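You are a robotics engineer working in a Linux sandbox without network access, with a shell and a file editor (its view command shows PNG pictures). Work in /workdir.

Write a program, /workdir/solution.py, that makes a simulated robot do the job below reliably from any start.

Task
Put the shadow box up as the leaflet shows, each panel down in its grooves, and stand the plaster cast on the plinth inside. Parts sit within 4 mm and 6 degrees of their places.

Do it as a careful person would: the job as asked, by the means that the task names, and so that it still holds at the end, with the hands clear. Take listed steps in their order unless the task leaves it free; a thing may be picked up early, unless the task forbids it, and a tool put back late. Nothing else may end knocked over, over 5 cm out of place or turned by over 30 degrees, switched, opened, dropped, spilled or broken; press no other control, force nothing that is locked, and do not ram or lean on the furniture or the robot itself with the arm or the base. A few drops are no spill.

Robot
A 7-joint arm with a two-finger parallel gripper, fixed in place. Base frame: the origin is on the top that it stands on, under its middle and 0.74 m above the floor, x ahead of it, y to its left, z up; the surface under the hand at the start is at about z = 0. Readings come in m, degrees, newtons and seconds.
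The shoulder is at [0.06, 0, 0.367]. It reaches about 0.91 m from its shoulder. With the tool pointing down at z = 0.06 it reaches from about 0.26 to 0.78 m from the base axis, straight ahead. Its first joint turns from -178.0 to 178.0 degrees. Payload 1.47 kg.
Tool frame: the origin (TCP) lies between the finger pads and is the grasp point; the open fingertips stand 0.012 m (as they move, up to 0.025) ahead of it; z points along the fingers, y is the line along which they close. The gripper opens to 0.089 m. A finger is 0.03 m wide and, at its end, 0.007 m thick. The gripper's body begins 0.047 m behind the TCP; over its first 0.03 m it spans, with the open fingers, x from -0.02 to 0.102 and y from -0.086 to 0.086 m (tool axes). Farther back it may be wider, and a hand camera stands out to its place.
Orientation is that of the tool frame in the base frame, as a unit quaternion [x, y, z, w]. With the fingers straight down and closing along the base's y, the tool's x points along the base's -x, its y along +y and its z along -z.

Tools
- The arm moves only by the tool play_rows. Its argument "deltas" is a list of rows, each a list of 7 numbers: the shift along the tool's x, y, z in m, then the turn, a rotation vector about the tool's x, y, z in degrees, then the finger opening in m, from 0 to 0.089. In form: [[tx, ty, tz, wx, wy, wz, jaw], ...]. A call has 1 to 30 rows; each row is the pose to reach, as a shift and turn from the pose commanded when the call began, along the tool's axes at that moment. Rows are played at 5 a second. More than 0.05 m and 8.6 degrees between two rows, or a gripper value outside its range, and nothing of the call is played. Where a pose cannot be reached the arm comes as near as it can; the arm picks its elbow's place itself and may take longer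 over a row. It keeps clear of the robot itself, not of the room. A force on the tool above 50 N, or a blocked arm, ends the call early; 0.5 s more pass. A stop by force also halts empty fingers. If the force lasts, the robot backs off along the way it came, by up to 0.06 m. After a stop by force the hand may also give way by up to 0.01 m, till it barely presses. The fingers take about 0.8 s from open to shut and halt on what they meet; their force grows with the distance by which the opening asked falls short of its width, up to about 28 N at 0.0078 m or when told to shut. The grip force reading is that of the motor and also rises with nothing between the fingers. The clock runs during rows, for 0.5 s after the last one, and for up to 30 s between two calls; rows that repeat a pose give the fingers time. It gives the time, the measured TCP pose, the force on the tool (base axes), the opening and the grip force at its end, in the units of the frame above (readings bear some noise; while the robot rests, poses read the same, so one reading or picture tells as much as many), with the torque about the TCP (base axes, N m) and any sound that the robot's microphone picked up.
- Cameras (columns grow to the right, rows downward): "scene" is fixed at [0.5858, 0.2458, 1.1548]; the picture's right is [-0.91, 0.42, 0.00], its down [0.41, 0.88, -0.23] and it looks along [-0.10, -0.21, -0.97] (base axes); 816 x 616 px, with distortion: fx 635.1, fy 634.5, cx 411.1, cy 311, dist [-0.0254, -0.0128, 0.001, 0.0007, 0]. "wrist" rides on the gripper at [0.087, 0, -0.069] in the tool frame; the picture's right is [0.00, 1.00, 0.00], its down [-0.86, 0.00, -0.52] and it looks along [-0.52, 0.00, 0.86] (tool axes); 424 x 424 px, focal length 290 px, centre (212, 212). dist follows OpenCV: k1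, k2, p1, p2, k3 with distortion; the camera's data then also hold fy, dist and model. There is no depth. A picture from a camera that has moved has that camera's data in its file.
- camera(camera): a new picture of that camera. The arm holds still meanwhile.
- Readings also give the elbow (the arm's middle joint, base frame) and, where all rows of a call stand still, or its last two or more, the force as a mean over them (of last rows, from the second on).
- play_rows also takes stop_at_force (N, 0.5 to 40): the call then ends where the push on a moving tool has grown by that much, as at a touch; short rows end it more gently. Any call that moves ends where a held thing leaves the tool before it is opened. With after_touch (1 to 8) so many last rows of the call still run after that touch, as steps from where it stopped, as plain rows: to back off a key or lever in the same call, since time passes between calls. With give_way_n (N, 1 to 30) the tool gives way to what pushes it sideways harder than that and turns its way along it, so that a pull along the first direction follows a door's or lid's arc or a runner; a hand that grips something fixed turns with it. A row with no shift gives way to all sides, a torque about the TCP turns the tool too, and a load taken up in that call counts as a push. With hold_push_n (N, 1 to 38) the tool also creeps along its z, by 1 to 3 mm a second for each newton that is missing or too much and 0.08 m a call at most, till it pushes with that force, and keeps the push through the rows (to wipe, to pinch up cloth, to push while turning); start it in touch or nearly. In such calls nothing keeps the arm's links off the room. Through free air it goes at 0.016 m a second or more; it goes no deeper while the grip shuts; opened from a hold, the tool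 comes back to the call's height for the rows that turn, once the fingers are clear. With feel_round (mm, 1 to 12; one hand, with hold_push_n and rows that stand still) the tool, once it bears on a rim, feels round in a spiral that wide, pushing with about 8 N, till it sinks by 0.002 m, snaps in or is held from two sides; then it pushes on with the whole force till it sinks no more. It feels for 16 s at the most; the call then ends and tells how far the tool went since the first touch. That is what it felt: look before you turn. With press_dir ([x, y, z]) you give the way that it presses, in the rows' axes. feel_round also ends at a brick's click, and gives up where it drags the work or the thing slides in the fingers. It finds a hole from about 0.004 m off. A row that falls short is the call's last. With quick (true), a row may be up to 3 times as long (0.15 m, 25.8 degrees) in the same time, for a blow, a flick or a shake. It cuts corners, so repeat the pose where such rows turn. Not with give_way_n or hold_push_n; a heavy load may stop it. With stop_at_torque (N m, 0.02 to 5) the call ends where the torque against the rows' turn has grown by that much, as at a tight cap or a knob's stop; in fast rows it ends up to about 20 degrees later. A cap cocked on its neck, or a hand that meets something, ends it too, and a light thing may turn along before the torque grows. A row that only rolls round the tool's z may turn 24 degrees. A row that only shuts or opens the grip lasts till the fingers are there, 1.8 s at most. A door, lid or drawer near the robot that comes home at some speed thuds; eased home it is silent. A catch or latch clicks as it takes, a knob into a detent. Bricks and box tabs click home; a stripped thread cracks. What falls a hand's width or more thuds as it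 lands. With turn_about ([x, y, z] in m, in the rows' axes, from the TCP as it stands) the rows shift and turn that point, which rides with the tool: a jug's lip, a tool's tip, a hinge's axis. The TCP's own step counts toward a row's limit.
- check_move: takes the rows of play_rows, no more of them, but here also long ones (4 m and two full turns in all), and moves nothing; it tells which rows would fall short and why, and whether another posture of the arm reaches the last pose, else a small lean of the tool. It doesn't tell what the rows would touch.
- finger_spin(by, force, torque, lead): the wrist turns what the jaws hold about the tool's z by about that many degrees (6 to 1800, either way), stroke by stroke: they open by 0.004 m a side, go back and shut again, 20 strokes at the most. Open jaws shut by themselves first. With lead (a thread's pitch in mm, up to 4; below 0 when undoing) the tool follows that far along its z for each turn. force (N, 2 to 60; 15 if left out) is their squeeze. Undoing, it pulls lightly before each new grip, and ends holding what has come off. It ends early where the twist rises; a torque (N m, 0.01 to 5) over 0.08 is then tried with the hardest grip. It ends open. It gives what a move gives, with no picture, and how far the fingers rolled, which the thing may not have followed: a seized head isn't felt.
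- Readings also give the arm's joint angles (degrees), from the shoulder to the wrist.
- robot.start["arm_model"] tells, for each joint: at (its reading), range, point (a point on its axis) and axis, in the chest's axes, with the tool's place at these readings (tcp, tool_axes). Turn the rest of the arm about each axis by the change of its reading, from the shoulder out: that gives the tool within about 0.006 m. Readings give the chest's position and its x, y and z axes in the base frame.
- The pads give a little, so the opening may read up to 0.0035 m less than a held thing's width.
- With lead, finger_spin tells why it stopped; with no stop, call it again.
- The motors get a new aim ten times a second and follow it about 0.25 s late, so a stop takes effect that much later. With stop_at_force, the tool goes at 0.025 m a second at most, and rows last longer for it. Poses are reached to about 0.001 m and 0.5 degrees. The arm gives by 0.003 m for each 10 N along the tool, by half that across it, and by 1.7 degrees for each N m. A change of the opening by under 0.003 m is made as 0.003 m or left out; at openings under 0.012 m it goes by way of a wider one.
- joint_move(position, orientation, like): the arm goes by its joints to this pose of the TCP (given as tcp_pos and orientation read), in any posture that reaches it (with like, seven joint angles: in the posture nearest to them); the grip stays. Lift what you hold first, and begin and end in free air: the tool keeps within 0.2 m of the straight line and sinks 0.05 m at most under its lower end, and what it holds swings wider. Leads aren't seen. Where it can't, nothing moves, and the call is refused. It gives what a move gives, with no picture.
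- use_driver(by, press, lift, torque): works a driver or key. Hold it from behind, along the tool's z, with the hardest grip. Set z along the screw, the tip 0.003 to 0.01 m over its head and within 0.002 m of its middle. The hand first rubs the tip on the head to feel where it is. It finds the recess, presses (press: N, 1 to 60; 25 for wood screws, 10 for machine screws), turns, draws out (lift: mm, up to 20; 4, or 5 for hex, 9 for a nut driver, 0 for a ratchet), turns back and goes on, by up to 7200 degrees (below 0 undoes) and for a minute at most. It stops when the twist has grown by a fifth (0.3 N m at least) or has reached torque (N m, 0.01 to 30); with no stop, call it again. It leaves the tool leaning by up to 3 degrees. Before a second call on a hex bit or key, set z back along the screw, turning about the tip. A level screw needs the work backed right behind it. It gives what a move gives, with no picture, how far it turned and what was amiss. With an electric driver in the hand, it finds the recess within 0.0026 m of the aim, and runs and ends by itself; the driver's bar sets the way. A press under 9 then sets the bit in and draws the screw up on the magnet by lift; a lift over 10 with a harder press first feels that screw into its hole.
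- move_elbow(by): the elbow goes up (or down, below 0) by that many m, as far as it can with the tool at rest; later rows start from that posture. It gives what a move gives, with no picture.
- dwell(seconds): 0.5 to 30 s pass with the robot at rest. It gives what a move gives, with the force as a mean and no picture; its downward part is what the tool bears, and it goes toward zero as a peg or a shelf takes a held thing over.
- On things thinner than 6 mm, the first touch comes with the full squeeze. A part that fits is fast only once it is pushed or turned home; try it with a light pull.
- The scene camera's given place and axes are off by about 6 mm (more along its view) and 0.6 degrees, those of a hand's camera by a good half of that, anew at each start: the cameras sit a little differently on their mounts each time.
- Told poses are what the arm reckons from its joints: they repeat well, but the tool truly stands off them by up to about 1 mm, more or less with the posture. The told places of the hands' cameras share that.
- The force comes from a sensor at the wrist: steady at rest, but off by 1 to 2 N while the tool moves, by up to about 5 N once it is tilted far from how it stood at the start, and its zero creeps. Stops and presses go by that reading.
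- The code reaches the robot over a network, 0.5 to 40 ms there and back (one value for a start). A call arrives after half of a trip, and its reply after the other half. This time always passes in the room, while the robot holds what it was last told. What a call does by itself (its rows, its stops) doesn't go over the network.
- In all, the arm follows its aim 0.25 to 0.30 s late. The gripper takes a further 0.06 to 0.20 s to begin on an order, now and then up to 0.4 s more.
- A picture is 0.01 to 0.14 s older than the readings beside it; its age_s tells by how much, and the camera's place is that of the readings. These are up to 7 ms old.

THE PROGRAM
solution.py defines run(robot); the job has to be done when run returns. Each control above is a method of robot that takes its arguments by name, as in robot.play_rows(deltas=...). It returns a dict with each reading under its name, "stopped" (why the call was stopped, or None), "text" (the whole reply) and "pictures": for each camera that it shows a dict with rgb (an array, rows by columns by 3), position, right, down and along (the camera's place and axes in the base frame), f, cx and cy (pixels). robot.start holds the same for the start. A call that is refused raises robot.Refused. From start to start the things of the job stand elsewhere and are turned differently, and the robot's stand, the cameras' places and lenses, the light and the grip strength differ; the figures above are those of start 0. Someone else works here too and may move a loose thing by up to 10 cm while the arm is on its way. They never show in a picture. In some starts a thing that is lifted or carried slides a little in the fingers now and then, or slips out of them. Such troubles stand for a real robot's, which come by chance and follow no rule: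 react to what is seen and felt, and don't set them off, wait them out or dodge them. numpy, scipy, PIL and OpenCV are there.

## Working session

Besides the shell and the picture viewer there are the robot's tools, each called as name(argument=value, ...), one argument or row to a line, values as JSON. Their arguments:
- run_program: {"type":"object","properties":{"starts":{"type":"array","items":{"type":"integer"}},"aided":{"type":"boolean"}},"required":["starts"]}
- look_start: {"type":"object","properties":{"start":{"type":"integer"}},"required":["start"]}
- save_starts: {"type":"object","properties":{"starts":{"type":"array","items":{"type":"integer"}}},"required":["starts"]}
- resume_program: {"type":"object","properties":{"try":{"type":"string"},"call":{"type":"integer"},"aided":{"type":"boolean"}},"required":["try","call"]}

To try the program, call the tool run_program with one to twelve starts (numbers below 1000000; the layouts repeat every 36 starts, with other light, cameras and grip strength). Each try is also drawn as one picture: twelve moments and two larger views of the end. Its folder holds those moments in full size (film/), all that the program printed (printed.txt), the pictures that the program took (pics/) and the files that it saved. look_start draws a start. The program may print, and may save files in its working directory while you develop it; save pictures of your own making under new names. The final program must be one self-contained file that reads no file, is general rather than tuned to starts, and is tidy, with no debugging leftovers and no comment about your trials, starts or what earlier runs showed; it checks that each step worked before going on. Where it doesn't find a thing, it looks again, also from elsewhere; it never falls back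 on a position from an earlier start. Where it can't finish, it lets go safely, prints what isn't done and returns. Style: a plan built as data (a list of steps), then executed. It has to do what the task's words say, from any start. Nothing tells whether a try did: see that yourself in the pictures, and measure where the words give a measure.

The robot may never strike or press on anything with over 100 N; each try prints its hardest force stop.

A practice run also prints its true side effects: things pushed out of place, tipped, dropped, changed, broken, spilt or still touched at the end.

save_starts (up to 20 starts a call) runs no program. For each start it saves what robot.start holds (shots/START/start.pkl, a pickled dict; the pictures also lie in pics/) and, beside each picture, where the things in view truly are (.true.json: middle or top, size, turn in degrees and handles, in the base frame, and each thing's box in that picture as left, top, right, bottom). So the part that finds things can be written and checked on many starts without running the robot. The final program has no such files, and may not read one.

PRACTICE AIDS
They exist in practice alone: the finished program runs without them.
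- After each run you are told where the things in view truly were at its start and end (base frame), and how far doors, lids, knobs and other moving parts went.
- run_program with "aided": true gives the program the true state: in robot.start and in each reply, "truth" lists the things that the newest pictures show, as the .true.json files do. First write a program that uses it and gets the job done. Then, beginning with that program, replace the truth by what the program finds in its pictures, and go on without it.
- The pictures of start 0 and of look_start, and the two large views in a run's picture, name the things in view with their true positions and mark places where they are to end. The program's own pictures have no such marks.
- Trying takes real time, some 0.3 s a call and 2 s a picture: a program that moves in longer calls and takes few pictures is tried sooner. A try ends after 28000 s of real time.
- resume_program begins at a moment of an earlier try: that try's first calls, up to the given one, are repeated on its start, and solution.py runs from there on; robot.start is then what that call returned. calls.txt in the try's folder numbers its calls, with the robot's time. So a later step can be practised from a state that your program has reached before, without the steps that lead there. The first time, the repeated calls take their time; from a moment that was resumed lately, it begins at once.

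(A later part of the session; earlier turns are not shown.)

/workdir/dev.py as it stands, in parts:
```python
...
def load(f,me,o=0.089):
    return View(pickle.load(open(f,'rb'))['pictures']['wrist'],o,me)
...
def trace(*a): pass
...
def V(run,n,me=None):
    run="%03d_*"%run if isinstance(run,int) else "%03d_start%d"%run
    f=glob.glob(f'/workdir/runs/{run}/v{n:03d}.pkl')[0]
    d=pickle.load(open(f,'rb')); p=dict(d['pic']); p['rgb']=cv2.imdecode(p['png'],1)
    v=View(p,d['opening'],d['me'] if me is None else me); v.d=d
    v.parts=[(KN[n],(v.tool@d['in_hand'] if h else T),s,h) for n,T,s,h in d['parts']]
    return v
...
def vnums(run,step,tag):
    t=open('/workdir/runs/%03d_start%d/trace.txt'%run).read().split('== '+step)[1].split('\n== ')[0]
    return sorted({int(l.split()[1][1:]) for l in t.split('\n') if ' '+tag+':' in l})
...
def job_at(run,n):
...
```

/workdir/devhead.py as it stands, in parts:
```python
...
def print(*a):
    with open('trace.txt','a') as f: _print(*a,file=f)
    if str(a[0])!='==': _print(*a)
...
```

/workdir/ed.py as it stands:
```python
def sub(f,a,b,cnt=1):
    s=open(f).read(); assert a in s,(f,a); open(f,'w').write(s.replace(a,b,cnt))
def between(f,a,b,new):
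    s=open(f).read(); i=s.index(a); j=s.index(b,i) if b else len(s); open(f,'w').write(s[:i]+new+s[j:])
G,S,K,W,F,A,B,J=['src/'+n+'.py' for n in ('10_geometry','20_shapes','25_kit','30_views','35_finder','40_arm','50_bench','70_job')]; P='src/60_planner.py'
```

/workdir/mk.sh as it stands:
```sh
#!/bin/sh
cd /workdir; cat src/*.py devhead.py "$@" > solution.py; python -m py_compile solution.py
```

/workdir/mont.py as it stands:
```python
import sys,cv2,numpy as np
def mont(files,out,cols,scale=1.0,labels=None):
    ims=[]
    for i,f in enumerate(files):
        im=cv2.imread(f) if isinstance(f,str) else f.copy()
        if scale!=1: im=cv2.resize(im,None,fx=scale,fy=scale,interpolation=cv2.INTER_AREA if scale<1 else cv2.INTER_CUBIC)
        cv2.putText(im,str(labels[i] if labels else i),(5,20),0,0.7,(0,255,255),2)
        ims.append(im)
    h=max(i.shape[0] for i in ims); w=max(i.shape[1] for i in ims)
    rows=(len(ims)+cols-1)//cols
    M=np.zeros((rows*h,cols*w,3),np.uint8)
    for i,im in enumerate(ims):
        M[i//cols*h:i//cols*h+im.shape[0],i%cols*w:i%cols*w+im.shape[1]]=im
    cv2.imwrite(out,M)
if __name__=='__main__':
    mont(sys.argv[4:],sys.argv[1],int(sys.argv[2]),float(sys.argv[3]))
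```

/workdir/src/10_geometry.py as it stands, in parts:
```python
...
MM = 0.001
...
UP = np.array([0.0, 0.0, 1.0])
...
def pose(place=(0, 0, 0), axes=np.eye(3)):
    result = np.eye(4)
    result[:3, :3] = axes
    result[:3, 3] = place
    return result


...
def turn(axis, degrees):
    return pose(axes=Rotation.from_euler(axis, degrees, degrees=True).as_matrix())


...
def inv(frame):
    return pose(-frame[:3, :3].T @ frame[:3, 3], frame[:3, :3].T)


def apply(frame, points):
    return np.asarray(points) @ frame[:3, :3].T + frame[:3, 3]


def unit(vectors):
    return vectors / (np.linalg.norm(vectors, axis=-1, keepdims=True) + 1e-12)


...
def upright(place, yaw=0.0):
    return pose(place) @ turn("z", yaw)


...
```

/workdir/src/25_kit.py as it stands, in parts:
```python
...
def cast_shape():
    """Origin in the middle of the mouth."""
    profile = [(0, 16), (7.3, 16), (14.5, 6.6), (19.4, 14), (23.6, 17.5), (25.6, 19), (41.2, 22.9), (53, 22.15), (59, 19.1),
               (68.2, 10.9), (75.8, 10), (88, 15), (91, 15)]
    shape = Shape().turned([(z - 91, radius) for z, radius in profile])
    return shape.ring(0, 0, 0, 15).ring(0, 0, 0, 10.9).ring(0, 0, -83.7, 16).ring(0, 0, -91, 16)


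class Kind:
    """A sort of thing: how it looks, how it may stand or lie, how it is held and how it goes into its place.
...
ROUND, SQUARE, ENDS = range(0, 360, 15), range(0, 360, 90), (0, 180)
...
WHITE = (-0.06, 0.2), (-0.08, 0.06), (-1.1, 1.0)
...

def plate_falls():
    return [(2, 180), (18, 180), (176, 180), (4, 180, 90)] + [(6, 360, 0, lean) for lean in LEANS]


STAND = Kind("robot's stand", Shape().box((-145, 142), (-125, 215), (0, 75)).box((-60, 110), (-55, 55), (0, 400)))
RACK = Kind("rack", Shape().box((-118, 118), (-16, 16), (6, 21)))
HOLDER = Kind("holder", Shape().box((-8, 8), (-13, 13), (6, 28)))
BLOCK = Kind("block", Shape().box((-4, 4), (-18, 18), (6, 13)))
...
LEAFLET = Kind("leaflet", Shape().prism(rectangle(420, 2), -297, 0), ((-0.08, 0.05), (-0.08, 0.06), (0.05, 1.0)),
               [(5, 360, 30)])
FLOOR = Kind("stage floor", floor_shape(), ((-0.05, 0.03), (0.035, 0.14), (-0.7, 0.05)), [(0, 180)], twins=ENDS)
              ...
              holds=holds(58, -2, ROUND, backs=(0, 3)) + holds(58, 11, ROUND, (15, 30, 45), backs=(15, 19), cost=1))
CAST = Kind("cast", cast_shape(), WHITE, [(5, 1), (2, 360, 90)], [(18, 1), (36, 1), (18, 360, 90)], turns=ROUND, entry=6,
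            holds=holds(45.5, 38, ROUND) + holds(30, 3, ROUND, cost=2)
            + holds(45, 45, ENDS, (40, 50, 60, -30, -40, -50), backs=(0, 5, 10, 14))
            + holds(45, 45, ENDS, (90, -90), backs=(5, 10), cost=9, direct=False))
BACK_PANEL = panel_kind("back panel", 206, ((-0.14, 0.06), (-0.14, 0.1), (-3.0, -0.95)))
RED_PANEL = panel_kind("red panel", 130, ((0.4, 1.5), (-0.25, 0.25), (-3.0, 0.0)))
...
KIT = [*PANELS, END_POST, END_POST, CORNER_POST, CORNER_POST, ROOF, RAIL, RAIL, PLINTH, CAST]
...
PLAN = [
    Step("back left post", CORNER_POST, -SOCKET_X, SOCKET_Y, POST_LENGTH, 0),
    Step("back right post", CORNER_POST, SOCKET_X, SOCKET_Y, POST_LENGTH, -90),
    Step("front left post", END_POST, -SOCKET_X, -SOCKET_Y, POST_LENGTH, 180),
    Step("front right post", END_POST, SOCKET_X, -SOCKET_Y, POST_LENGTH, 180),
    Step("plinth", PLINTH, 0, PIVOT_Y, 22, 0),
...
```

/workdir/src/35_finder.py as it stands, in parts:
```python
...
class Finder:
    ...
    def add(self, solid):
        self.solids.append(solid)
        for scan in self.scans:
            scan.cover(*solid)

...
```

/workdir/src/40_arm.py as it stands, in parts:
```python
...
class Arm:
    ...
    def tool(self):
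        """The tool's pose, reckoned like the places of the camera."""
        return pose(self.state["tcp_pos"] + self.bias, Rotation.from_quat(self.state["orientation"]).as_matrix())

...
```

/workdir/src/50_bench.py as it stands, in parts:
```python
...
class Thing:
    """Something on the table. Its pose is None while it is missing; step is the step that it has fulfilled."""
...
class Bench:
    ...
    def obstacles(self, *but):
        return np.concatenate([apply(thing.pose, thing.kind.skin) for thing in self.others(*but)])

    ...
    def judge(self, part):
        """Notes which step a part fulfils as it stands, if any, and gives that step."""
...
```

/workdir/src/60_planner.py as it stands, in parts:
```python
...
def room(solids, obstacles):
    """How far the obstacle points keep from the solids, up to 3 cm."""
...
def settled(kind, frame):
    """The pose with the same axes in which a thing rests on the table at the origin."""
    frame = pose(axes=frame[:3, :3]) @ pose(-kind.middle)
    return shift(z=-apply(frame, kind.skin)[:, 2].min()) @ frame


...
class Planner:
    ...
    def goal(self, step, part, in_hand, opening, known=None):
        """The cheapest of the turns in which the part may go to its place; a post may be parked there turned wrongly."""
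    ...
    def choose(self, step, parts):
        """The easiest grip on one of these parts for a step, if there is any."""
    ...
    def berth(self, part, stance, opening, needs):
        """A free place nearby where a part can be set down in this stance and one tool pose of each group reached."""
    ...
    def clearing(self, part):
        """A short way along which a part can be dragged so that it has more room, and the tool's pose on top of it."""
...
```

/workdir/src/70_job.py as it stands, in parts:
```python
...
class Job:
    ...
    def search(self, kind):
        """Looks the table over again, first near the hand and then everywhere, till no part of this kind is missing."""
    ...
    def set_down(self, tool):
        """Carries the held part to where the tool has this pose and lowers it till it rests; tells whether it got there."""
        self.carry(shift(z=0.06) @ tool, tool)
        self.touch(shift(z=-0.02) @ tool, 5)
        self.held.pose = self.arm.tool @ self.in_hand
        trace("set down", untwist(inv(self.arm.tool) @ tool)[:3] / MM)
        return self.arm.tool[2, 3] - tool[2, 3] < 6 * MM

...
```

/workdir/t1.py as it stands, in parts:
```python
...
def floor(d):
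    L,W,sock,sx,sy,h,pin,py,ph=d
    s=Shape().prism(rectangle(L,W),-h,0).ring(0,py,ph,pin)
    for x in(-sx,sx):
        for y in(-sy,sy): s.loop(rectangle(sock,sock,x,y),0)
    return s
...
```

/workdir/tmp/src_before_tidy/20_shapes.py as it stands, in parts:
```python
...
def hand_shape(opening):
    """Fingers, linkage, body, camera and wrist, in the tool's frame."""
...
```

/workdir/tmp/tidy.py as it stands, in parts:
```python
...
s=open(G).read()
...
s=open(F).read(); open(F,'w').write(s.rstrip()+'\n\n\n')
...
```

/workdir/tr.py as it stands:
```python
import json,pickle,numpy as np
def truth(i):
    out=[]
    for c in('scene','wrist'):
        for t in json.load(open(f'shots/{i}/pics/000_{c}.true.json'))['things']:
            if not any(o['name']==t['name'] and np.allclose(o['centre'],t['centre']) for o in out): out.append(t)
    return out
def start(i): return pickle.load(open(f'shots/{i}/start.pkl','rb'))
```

View /workdir/o.png

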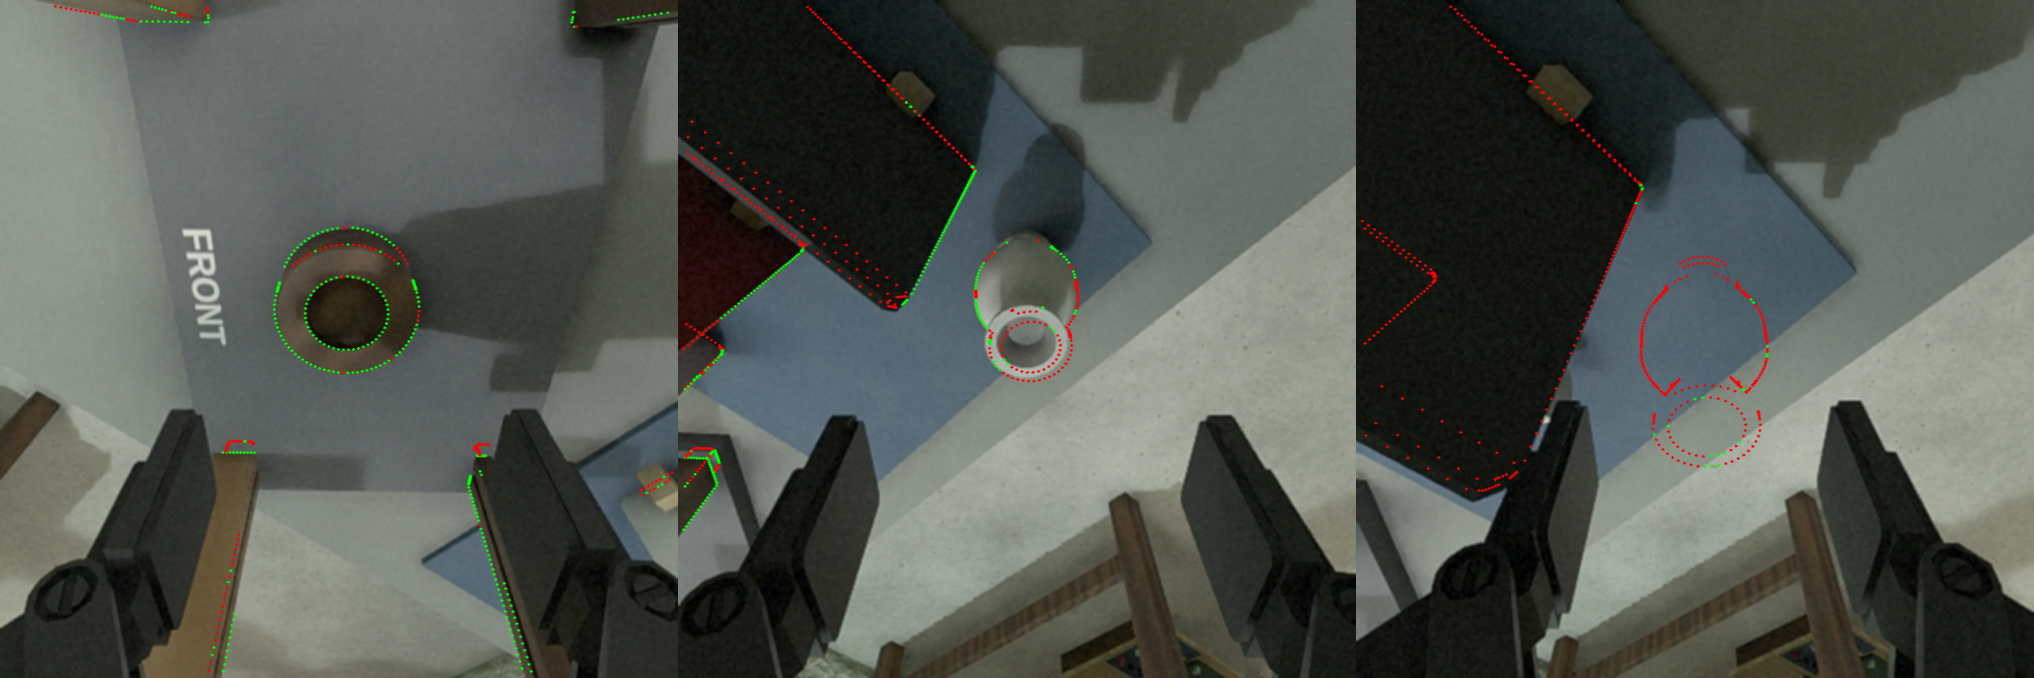

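```bash
cd /workdir; cat runs/0[3-5]*/printed.txt | grep "has been moved\|isn't where\|no way to take" | sed 's/.*: //' | sort | uniq -c | sort -rn; cat t4.py | head -40; cat ev.sh
```

```text
     18 there is no way to take the plinth
     11 there is no way to take the corner post
     11 the corner post has been moved
     10 there is no way to take the cast
     10 the cast has been moved
      8 there is no way to take the tie rail
      6 there is no way to take the roof shade
      5 the tie rail has been moved
      5 the plinth has been moved
      5 the end post has been moved
      4 the tie rail isn't where it was
      3 the end post isn't where it was
      1 the white panel isn't where it was
      1 the red panel has been moved
      1 the plinth isn't where it was
      1 the cast isn't where it was
      1 the back panel has been moved
from dev import *
import time
class R: pass
from tr import start
st=start(0); r=R(); r.start=st
arm=Arm(r)
for s in map(int,sys.argv[1:]):
    P=true_parts(s); b=Bench(); b.parts=[]
    for k,T,t in P:
        if k is FLOOR: b.floor.pose=T
        else:
            if k is CAST and t>45: T=None
            b.parts.append(Thing(k,T))
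    class F:
        def add(s,x): pass
    b.add_fixtures(F(),WHITE_PANEL); b.add_fixtures(F(),CORNER_POST)
    u=[p.middle for p in b.parts if p.kind is BACK_PANEL][0]-np.mean([p.middle for p in b.parts if p.kind in POSTS],0); n=45*round((heading(u)-90)/45)
    arm.kinematics.rear=-turn('z',n)[None,:3,0] if os.environ.get('W','1')=='1' else np.zeros((1,3))
    pl=Planner(arm,b); out=[]; t0=time.time()
    import dev
    for step in PLAN:
        L=[]; dev.trace=lambda *a:L.append(a)
        try:
            g=pl.choose(step,[p for p in b.parts if p.kind is step.kind and not p.step and p.pose is not None]); out.append('%.1f%s'%(L[-1][1],'n' if g.opening<g.hold.width+0.007 else '')); g.part.pose=b.floor.pose@step.place; g.part.step=step
        except (Trouble,AttributeError) as e: out.append('XX')
    print(s,n,' '.join(out),'%.0fs'%(time.time()-t0))
#!/bin/sh
# ev.sh run : unusual events
for d in /workdir/runs/$(printf %03d $1)_start*; do echo "# $(basename $d) blocked:$(grep 'down:' $d/trace.txt | awk -F'[][]' '{split($2,a," "); if (a[3]>3 && $0 ~ /True/) n++} END{print n+0}')"; grep -n "SHORT\|REFUSED\|unwind\|SLID\|LOST\|WIDER\|drag\| met:\|^[a-z]" $d/trace.txt | cut -c1-${2:-90}; done
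```

```bash
cd /workdir; export OMP_NUM_THREADS=1 OPENBLAS_NUM_THREADS=1; cat > t17.py <<'EOF'
# Monte Carlo of displaced parts: t17.py "step name" mode(up|lie) count
from dev import *
import time,re
name,mode,N=sys.argv[1],sys.argv[2],int(sys.argv[3]); step=[s for s in PLAN if s.name==name][0]
R=np.random.default_rng(1); runs=[(int(d[5:8]),int(d.split('start')[1])) for d in sorted(glob.glob('runs/05[2-7]_start*'))]
bad=[];tot=0;t0=time.time();slow=0;kinds={}
only=pickle.load(open('tmp/bad_%s_%s.pkl'%(name,mode),'rb')) if len(sys.argv)>4 else None
def cases():
    for run in runs:
        t=open('runs/%03d_start%d/trace.txt'%run).read()
        if '== '+name not in t: continue
        m=re.search(r' v(\d+) still',t.split('== '+name)[1])
        if not m: continue
        n=int(m.group(1)); j,v=job_at(run,n); b=j.bench
        c=[p for p in b.parts if p.kind is step.kind and not p.step and p.pose is not None]
        if not c: continue
        p=min(c,key=lambda p:np.linalg.norm((p.middle-v.tool[:3,3])[:2])); P0=p.pose; obs=b.obstacles(p); k=0
        for _ in range(N*6):
            a=R.uniform(0,360); d=turn('z',a)[:3,0]*R.uniform(.04,.1)
            if mode=='up': T=pose(d)@pose(p.middle)@turn('z',R.uniform(-20,20))@pose(-p.middle)@P0
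            else: T=upright((p.middle+d*1.3)*[1,1,0]+[0,0,.006],R.uniform(0,360))@settled(p.kind,turn('x',90))
            if room([(p.kind.shape,T)],obs)<.002: continue
            yield run,n,b.parts.index(p),T
            k+=1
            if k==N: break
last=None
for run,n,i,T in (only or cases()):
    if last!=(run,n):
        j,v=job_at(run,n); b=j.bench; last=(run,n)
        if len(b.boards)==2:
            across=unit(np.cross(UP,b.boards[0][0][:3,3]-b.boards[1][0][:3,3])); j.arm.kinematics.rear=-np.sign(across@b.floor.middle)*across[None]
    p=b.parts[i]; p.pose=T; t1=time.time(); g=j.planner.choose(step,[p]); slow=max(slow,time.time()-t1); tot+=1
    if g is None:
        obs=b.obstacles(p); gap=room([p.solid],obs)
        try: j.planner.clearing(p); c='drag'
        except Trouble: c='NONE'
        bad.append((run,n,i,T)); print(run,np.round(apply(T,p.kind.middle)*1000),'gap %.0f'%(gap*1000),c,flush=True) if only else 0; kinds[c]=kinds.get(c,0)+1
    else: key=(round(g.hold.cost),g.hold.direct); kinds[key]=kinds.get(key,0)+1
print(name,mode,len(bad),'of',tot,kinds,'%.0fs slowest %.1f'%(time.time()-t0,slow))
if only is None: pickle.dump(bad,open('tmp/bad_%s_%s.pkl'%(name,mode),'wb'))
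EOF
python t17.py "plaster cast" up 6; python t17.py "plaster cast" lie 6; python t17.py plinth up 6
```

```text
plaster cast up 8 of 198 {(2, True): 41, (0, True): 124, 'NONE': 8, (3, True): 6, (4, True): 18, (5, True): 1} 102s slowest 2.2
plaster cast lie 35 of 195 {(3, True): 44, (2, True): 77, (12, False): 31, 'drag': 32, (6, True): 2, (5, True): 2, 'NONE': 3, (4, True): 3, (14, False): 1} 192s slowest 2.0
Still running in the background as job /tmp/bash_jobs.1000/67e99f288b3a (pid 5606).
```

```bash
cd /workdir; tail -1 /tmp/bash_jobs.1000/67e99f288b3a/stdout; export OMP_NUM_THREADS=1 OPENBLAS_NUM_THREADS=1;  python t17.py "plaster cast" up 6 x; python t17.py plinth up 6 x
```

```text
plinth up 3 of 198 {(0, True): 146, (2, True): 46, (1, True): 1, (3, True): 1, 'drag': 3, (4, True): 1} 666s slowest 9.2
(52, 345) [176. 391.  52.] gap 6 NONE
(52, 348) [214. 118.  51.] gap 14 NONE
(52, 348) [202. 126.  51.] gap 12 NONE
(54, 358) [159. 272.  51.] gap 3 NONE
(55, 357) [314. 231.  52.] gap 7 NONE
(56, 366) [446. 126.  54.] gap 4 NONE
(57, 371) [250. 250.  53.] gap 3 NONE
(57, 371) [223. 257.  53.] gap 12 NONE
plaster cast up 8 of 8 {'NONE': 8} 17s slowest 2.3
(53, 353) [377.  19.  18.] gap 3 drag
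(55, 361) [210. 405.  17.] gap 4 drag
(56, 364) [463. 150.  16.] gap 3 drag
plinth up 3 of 3 {'drag': 3} 16s slowest 3.3
```

```bash
cd /workdir; export OMP_NUM_THREADS=1 OPENBLAS_NUM_THREADS=1; cat > tmp/e.py <<'EOF'
import sys; sys.path.insert(0,'.')
from ed import *
between(K,'CAST = Kind(','BACK_PANEL = ','''CAST = Kind("cast", cast_shape(), WHITE, [(5, 1), (2, 360, 90)], [(18, 1), (36, 1), (18, 360, 90)], turns=ROUND, entry=6,
            holds=cast_holds())
''')
sub(K,'def plate_falls():','''def cast_holds():
    """Holds on the belly and the mouth; a cast that lies in a tight spot may also be taken askew or by its foot."""
    ways = holds(45.5, 38, ROUND) + holds(30, 3, ROUND, cost=2)
    ways += holds(45, 45, ENDS, (40, 50, 60, -30, -40, -50), backs=(0, 5, 10, 14))
    for width, depth, cost in ((45.5, 42, 4), (30, 3, 6)):
        ways += holds(width, depth, ROUND, (0, 12, -12, 25, -25, 40, -40), backs=(0, 12), cost=cost)
    sideways = [side * lean for lean in (90, 70, 110, 125, 140) for side in (1, -1)]
    for roll, cost in ((0, 9), (25, 11), (-25, 11), (40, 13), (-40, 13)):
        for width, depth, extra in ((45, 45, 0), (32, 87, 3)):
            ways += holds(width, depth, np.add(ENDS, roll), sideways, backs=(5, 10, 14, 18), cost=cost + extra, direct=False)
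    return ways


def plate_falls():''')
EOF
python tmp/e.py; timeout 570 sh -c 'python t17.py "plaster cast" up 6 x; python t17.py "plaster cast" lie 6 x'
```

```text
(52, 348) [214. 118.  51.] gap 14 NONE
plaster cast up 1 of 8 {(6, True): 4, 'NONE': 1, (11, True): 1, (5, True): 1, (4, True): 1} 91s slowest 19.4
(54, 358) [ 31. 244.  29.] gap 3 drag
(55, 357) [209.  92.  29.] gap 23 NONE
(55, 357) [207. 136.  29.] gap 10 NONE
(55, 357) [217. 111.  29.] gap 17 drag
plaster cast lie 4 of 35 {(16, False): 5, (17, False): 6, (13, False): 5, (11, True): 4, (14, False): 2, 'drag': 2, 'NONE': 2, (15, False): 2, (12, False): 1, (10, True): 3, (20, False): 1, (19, False): 1, (18, False): 1} 117s slowest 3.7
```

```bash
cd /workdir; cat > tmp/e.py <<'EOF'
import sys; sys.path.insert(0,'.')
from ed import *
between(J,'        later = [hold.on_part for hold in part.kind.holds','        self.set_down(place @ inv(self.in_hand))\n        self.withdraw','''        later = (hold.on_part for hold in part.kind.holds if hold.direct and (stance @ hold.on_part)[2, 2] < -0.6
                 and apply(stance @ hold.on_part, hand_shape(opening).corners)[:, 2].min() > MM
                 and np.isfinite(self.planner.goal(step, part, inv(hold.on_part), opening)[0]))
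        now = [self.grip.hold.on_part]
        place = self.planner.berth(part, stance, opening, [now, list(itertools.islice(later, 3)) or now])
''')
EOF
python tmp/e.py; ./mk.sh; for s in 373 374; do awk '$0 ~ /25[89]\.|26[0-9]\./' runs/057_start$s/calls.txt | cut -c1-80 | head -12; echo; done
```

```text
152 259.0 s play_rows
153 259.0 s camera
154 260.0 s play_rows
155 261.1 s play_rows
156 261.1 s camera
157 262.2 s play_rows
158 263.4 s play_rows
159 264.9 s joint_move
160 266.5 s joint_move
161 268.0 s joint_move
162 268.0 s camera

155 258.7 s play_rows
156 258.7 s camera
157 259.8 s play_rows
158 261.0 s play_rows
159 262.7 s joint_move
160 262.7 s camera
161 264.1 s joint_move
162 264.1 s camera
163 265.3 s joint_move
164 265.3 s camera
```

```bash
cd /workdir; cat > mkresume.py <<'EOF'
# mkresume.py run start view : dev build that begins with the bench as it was known at that view
from dev import *
import subprocess,base64
v=V((int(sys.argv[1]),int(sys.argv[2])),int(sys.argv[3])); d={k:v.d[k] for k in('parts','me','grey','boards')}
open('tmp/resume_tail.py','w').write('''
import base64
def _survey(job):
    d=pickle.loads(base64.b64decode(%r)); b=job.bench; job.arm.mount_error[:]=d['me']; b.grey=d['grey']; b.boards=d['boards']; b.fixtures=[]
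    KN={k.name:k for k in (FLOOR,STAND,RACK,HOLDER,BLOCK,LEAFLET,*KIT)}
    for n,T,s,h in d['parts']:
        k=KN[n]
        if k is FLOOR: b.floor.pose=T
        elif k is LEAFLET: b.leaflet.pose=T
        elif k in KIT: next(p for p in b.parts if p.kind is k and p.pose is None).pose=T
        else: b.fixtures.append(Thing(k,T))
    for p in b.parts: b.judge(p)
    across=unit(np.cross(UP,b.boards[0][0][:3,3]-b.boards[1][0][:3,3])); job.arm.kinematics.rear=-np.sign(across@b.floor.middle)*across[None]
Job.survey=_survey
'''%base64.b64encode(pickle.dumps(d)))
subprocess.run(['./mk.sh','tmp/resume_tail.py',*sys.argv[4:]])
EOF
python mkresume.py 57 374 37
```

```text
(no output)
```

resume_program(
  try="057_start374",
  call=158,
)

```text
start 374: the program ran to its end; ended at 547 s after 181 calls; force stops 0; side effects: none; picture: runs/058_start374/film.png
truly, at the start (base frame, m): stage floor middle [0.427, 0.089, 0.014], turned -38.0 degrees; corner post middle [0.787, -0.12, 0.099], turned 135.0 degrees; corner post middle [0.695, -0.212, 0.099], turned 135.0 degrees; end post middle [0.741, -0.166, 0.099], turned 135.0 degrees; end post middle [0.649, -0.258, 0.099], turned 135.0 degrees; back panel middle [0.115, 0.359, 0.083], turned -141.0 degrees; side panel middle [0.171, 0.289, 0.083], turned -141.0 degrees; side panel middle [0.228, 0.219, 0.083], turned -141.0 degrees; tie rail middle [0.662, -0.187, 0.011], turned -132.0 degrees; tie rail middle [0.595, -0.325, 0.01], turned 123.0 degrees; roof shade middle [0.564, -0.068, 0.017], turned -135.0 degrees; turning plinth middle [0.368, 0.32, 0.017], turned 53.0 degrees; plaster cast middle [0.26, 0.372, 0.052], turned -54.0 degrees
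truly, at the end (base frame, m): stage floor middle [0.427, 0.089, 0.014], turned -38.0 degrees; corner post middle [0.558, 0.077, 0.096], turned -128.0 degrees; corner post middle [0.386, 0.214, 0.096], turned -38.0 degrees; end post middle [0.469, -0.036, 0.096], turned 141.0 degrees; end post middle [0.296, 0.101, 0.096], turned 141.0 degrees; back panel middle [0.472, 0.145, 0.093], turned 142.0 degrees; side panel middle [0.513, 0.021, 0.093], turned -129.0 degrees; tie rail middle [0.514, 0.021, 0.173], turned -128.0 degrees; tie rail middle [0.341, 0.158, 0.173], turned -128.0 degrees; roof shade middle [0.462, 0.133, 0.181], turned -38.0 degrees; turning plinth middle [0.419, 0.08, 0.029], turned 59.0 degrees; plaster cast middle [0.419, 0.079, 0.08], turned -47.0 degrees; parts board middle [0.201, 0.316, 0.014], turned 129.0 degrees
```

```bash
cd /workdir; head -22 runs/058_start374/trace.txt | cut -c1-150; python mkresume.py 57 373 37
```

```text
== plaster cast
  t267 v2 review: red panel share 0.80 sup 135 [-0.04 0.12 0.3 -0.08 0.06 -0.01]
  t267 v2 review: back panel share 0.63 sup 134 [ 0.08 3.14 -2.13 -1.12 0.27 -0.01]
  t267 v2 review: white panel share 0.89 sup 131 [-0.12 -0.04 0.3 -0.23 -0.05 -0.15]
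  t267 v2 review: roof shade share 0.94 sup 16 [ 0.05 0.09 0.02 -0. 0.01 -0.16]
  t267 v2 review: tie rail share 0.00 sup 0 [ 0. 0. 0. -0. -0. 0.]
  t267 v2 review: tie rail share 0.00 sup 0 [ 0. 0. 0. -0. 0. 0.]
  t267 v2 find: cast 1.1379 [206.91 402.19 106.47 -1.98 -5.67 -7.12]
  t267 v2    fit: share 0.74 sup 20 [202.71 403.03 105.21 -1.84 -5.87 -7.42]
== plaster cast
  t267 v2 choose: 7.0263 [ 0. 0. -42. 170. -45.55 17.87] 0.0615 True
  t284 v3 still: share 0.59 sup 58 [ 1.7 2.31 -0.27 -0.04 -0.03 -0.19]
  t284 v3 pick: share 0.86 sup 82 [ 3.32 1.08 -3.75 -0.01 4.56 5.77]
  t284 v3 choose: 7.1333 [ 0. 0. -42. -64.59 -155.93 -6.79] 0.0615 True
  t290 v4 still: share 0.66 sup 33 [-0.74 0.58 0.01 -0.05 0.07 -0.07]
  t290 v4 pick: share 0.77 sup 116 [ 0.74 -0.72 -2.42 1.1 0.9 0. ]
  t296 v4 grip: 0.0452 [-0.4, 0.5, 0.1]
  t298 v4 lift: 0.0452 0.7000
  t304 v5 held: share 0.79 sup 160 [-0.67 0.32 1.39 0.24 0.38 0.05]
  t304 v5 ways: 63 [63, -11, -14, -13, -17, -16, -15, 63, -18, -24, -23, -29]
  t304 v5 slid: share 0.80 sup 160 [-0.76 0.32 1.51 0.25 0.43 0.05] 63
  t304 v5 built: share 0.78 sup 525 [ 0.2 0.6 -0.07 0. -0. 0.13]
```

resume_program(
  try="057_start373",
  call=158,
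)

```text
start 373: the program ran to its end; ended at 577 s after 206 calls; force stops 0; side effects: none; picture: runs/059_start373/film.png
truly, at the start (base frame, m): stage floor middle [0.439, 0.111, 0.014], turned 87.0 degrees; corner post middle [0.793, -0.144, 0.099], turned 130.0 degrees; corner post middle [0.693, -0.228, 0.099], turned 130.0 degrees; end post middle [0.743, -0.186, 0.099], turned 130.0 degrees; end post middle [0.643, -0.269, 0.099], turned 130.0 degrees; back panel middle [0.114, 0.343, 0.083], turned -134.0 degrees; side panel middle [0.179, 0.28, 0.083], turned -134.0 degrees; side panel middle [0.243, 0.217, 0.083], turned -134.0 degrees; tie rail middle [0.579, -0.245, 0.011], turned -133.0 degrees; tie rail middle [0.544, -0.212, 0.011], turned 41.0 degrees; roof shade middle [0.576, -0.072, 0.017], turned -140.0 degrees; turning plinth middle [0.378, 0.34, 0.017], turned 146.0 degrees; plaster cast middle [0.228, 0.443, 0.052], turned 59.0 degrees; leaflet middle [0.32, -0.316, 0.133], turned 140.0 degrees; parts board middle [0.634, -0.141, 0.011], turned 130.0 degrees
truly, at the end (base frame, m): stage floor middle [0.439, 0.111, 0.014], turned 87.0 degrees; corner post middle [0.373, 0.225, 0.096], turned -3.0 degrees; corner post middle [0.361, 0.006, 0.096], turned 87.0 degrees; end post middle [0.517, 0.217, 0.096], turned -93.0 degrees; end post middle [0.505, -0.002, 0.096], turned -94.0 degrees; side panel middle [0.434, 0.002, 0.093], turned 177.0 degrees; side panel middle [0.446, 0.221, 0.093], turned -3.0 degrees; tie rail middle [0.444, 0.222, 0.173], turned -3.0 degrees; tie rail middle [0.433, 0.001, 0.173], turned -3.0 degrees; roof shade middle [0.383, 0.115, 0.181], turned 87.0 degrees; turning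 plinth middle [0.451, 0.111, 0.029], turned 53.0 degrees; plaster cast middle [0.451, 0.111, 0.08], turned -47.0 degrees; parts board middle [0.208, 0.308, 0.014], turned 136.0 degrees
left tie rail: the tie rail slipped out of the fingers
```

```bash
cd /workdir; grep -v "review\|^==" runs/059_start373/trace.txt | head -32 | cut -c1-130; for d in runs/05[0-7]*; do grep -H "moved\|isn't where\|slipped" $d/printed.txt | head -3 | sed 's/runs.//;s/.printed.txt//;s/the .* \(has been\|slipped\|isn\)/\1/' | tr '\n' ' '; done | fold -w 200
```

```text
  t272 v2 find: cast 1.4804 [289.59 292.95 29.33 85.62 13.61 17.63]
  t272 v2    fit: share 0.65 sup 92 [289.18 294.27 32.32 81.54 13.74 18.67]
  t272 v2 choose: inf None None None
  t282 v3 still: share 0.78 sup 57 [-2.07 0.12 -0.5 -0.02 0.43 0.06]
  t282 v3 pick: share 0.55 sup 151 [-1.26 1.12 -0.32 -0.59 0.73 0.14]
  t282 v3 choose: 20.6837 [-16.31 7.61 -45. 113.44 -25.15 113.44] 0.0555 False
  t288 v4 still: share 0.81 sup 103 [ 1.47 0.51 -1.81 -0.03 -0.63 -0.08]
  t288 v4 pick: share 0.57 sup 254 [ 2.47 3.1 -0.31 -0.68 -0.41 0.3 ]
  t290 v5 still: share 0.81 sup 145 [-0.29 0.39 -0.04 -0.34 0.22 0.03]
  t290 v5 pick: share 0.63 sup 406 [ 0.24 1.2 0.28 -0.74 0.38 0.01]
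  t296 v5 grip: 0.0456 [-0.3, 0.7, 1.0]
  t298 v5 lift: 0.0456 0.8000
  t298 v5 berth: 2.0978 [314.11 353.35 28.82 31.3 85.99 -31.3 ] 395
  t305 v5 set down: [ 0.23 -0.34  1.06]
  t308 v5 choose: 5.6553 [ -4.33 0. -42.5 155.88 0. 90. ] 0.0610 True
  t313 v6 still: share 0.56 sup 158 [ 1.02 -0.14 3.61 0.46 1.76 0.01]
  t313 v6 pick: share 0.92 sup 163 [ 5.15 -0.32 1.48 0.56 4.7 0.03]
  t313 v6 choose: 7.8243 [ -8.66 0. -40. 155.88 0. 90. ] 0.0610 True
  t316 v7 still: share 0.82 sup 138 [-0.17 -0.37 0.03 0. 0.1 -0. ]
  t316 v7 pick: share 0.81 sup 300 [-0.24 -0.2 0.16 0.06 0.01 -0. ]
  t322 v7 grip: 0.0445 [0.6, -0.3, -0.6]
  t323 v7 lift: 0.0445 1.1000
  t333 v8 held: share 0.68 sup 94 [-3.13 1.4 0.95 0.27 -1.94 0.68]
  t333 v8 ways: 26 [43, 24, 26, 20, 22, -7, -14, 41, -6, -12, -14, -13]
  t333 v8 slid: share 0.89 sup 88 [-3.02 0.43 2.85 1.09 0.26 1.96] 43
  t333 v8 built: share 0.71 sup 729 [ 0.1 -0.15 -0.04 -0.06 -0.01 -0.16]
  t333 v8 plinth: share 0.53 sup 35 [ 0.42 -0.69]
  t338 v8 down: [-0.6   0.61  6.05] [-0.9, -0.3, 1.6] True
  t340 v9 held: share 0.91 sup 86 [-0. -0.2 -0.12 0.19 -0.12 0.3 ]
  t340 v9 ways: 44 [44, 23, 25, 26, -1, 1, -9, 29, -5, -10, -9, -10]
  t340 v9 slid: share 0.91 sup 86 [ 0. -0.2 -0.11 0.19 -0.12 0.3 ] 44
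  t340 v9 built: share 0.72 sup 734 [ 0.23 0.93 0.03 -0.02 -0.03 0.03]
050_start335:back left post: slipped out of the fingers 050_start335:back right post: slipped out of the fingers 050_start335:front left post: slipped out of the fingers 050_start336:back left post: s
lipped out of the fingers 050_start336:back right post: slipped out of the fingers 050_start336:front left post: slipped out of the fingers 050_start337:back left post: slipped out of the fingers 050_
start337:back right post: slipped out of the fingers 050_start337:back right post: has been moved 050_start338:back left post: slipped out of the fingers 050_start338:back right post: slipped out of t
he fingers 050_start338:back right post: has been moved 051_start339:back left post: slipped out of the fingers 051_start339:Refused: row 1 steps farther than a row can; nothing moved 051_start340:bac
k left post: slipped out of the fingers 051_start340:back right post: slipped out of the fingers 051_start340:front left post: slipped out of the fingers 051_start341:back left post: slipped out of th
e fingers 051_start341:back right post: slipped out of the fingers 051_start341:front left post: slipped out of the fingers 051_start342:back left post: slipped out of the fingers 051_start342:back ri
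ght post: slipped out of the fingers 051_start342:back right post: has been moved 052_start347:plinth: slipped out of the fingers 052_start347:right tie rail: slipped out of the fingers 052_start347:r
oof shade: slipped out of the fingers 053_start349:white panel: isn't where it was 053_start350:plinth: slipped out of the fingers 053_start351:back right post: slipped out of the fingers 053_start351
:front left post: slipped out of the fingers 053_start351:roof shade: slipped out of the fingers 053_start353:back left post: slipped out of the fingers 054_start355:roof shade: slipped out of the fin
gers 054_start355:roof shade: slipped out of the fingers 054_start358:red panel: has been moved 054_start360:left tie rail: has been moved 055_start355:back right post: slipped out of the fingers 055_
start357:plinth: has been moved 055_start357:plaster cast: slipped out of the fingers 055_start361:plinth: has been moved 055_start363:plinth: has been moved 055_start363:plinth: slipped out of the fi
ngers 056_start365:plaster cast: has been moved 056_start368:right tie rail: has been moved 057_start371:plinth: slipped out of the fingers 057_start373:plaster cast: has been moved 057_start374:plast
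er cast: has been moved 
```

View /workdir/runs/059_start373/film.png

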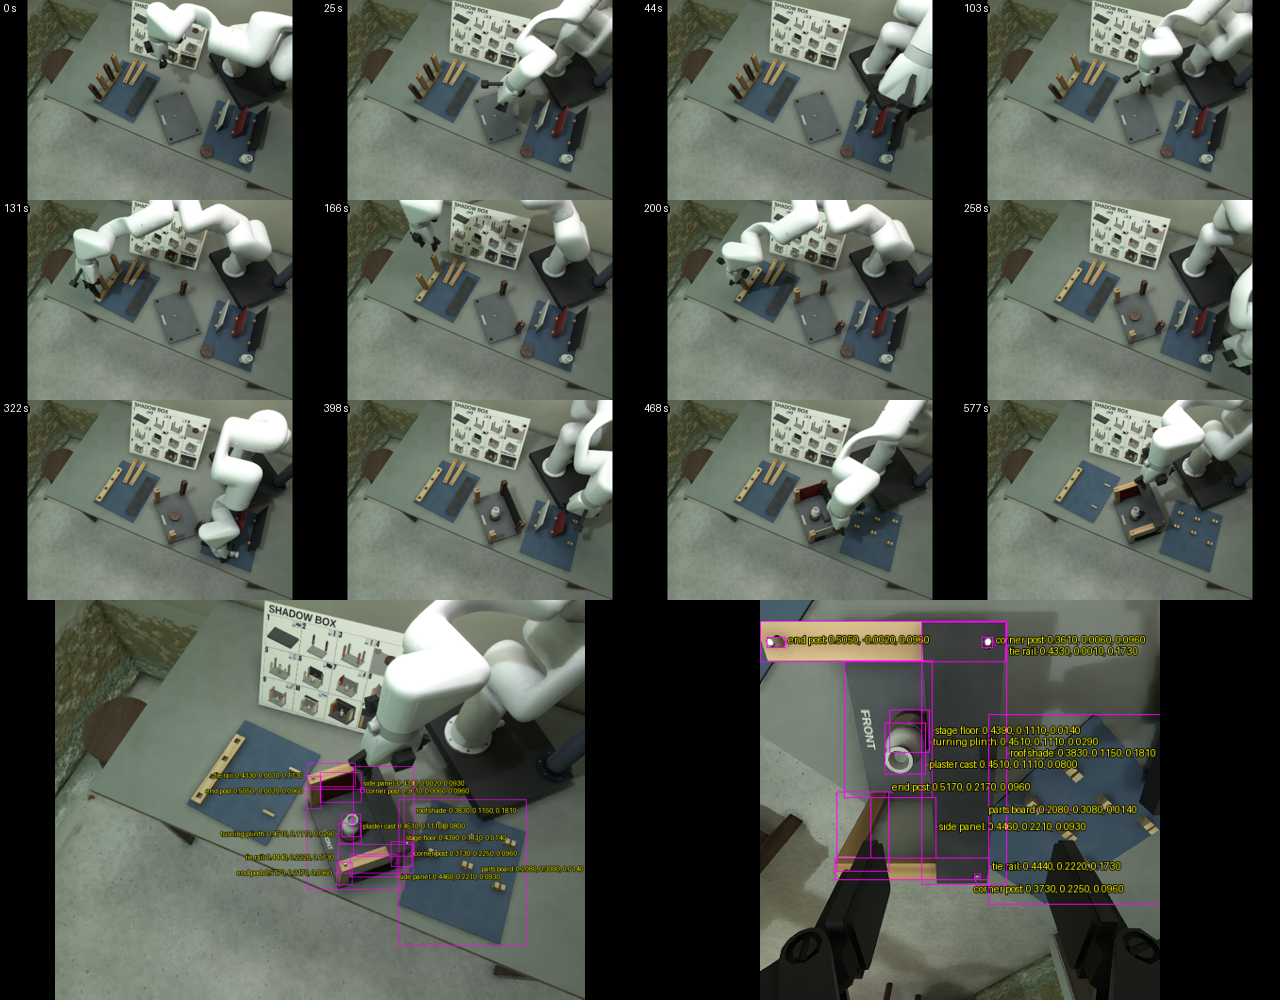

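```bash
cd /workdir; ./mk.sh; export OMP_NUM_THREADS=1 OPENBLAS_NUM_THREADS=1; timeout 570 sh -c 'python t17.py "left tie rail" up 3; python t17.py "roof shade" up 3'
```

```text
left tie rail up 0 of 89 {(0, True): 63, (1, True): 19, (2, True): 5, (3, True): 1, (9, False): 1} 30s slowest 3.7
roof shade up 0 of 87 {(0, True): 81, (11, False): 1, (9, False): 1, (2, True): 1, (13, False): 1, (1, True): 1, (10, False): 1} 8s slowest 1.1
```

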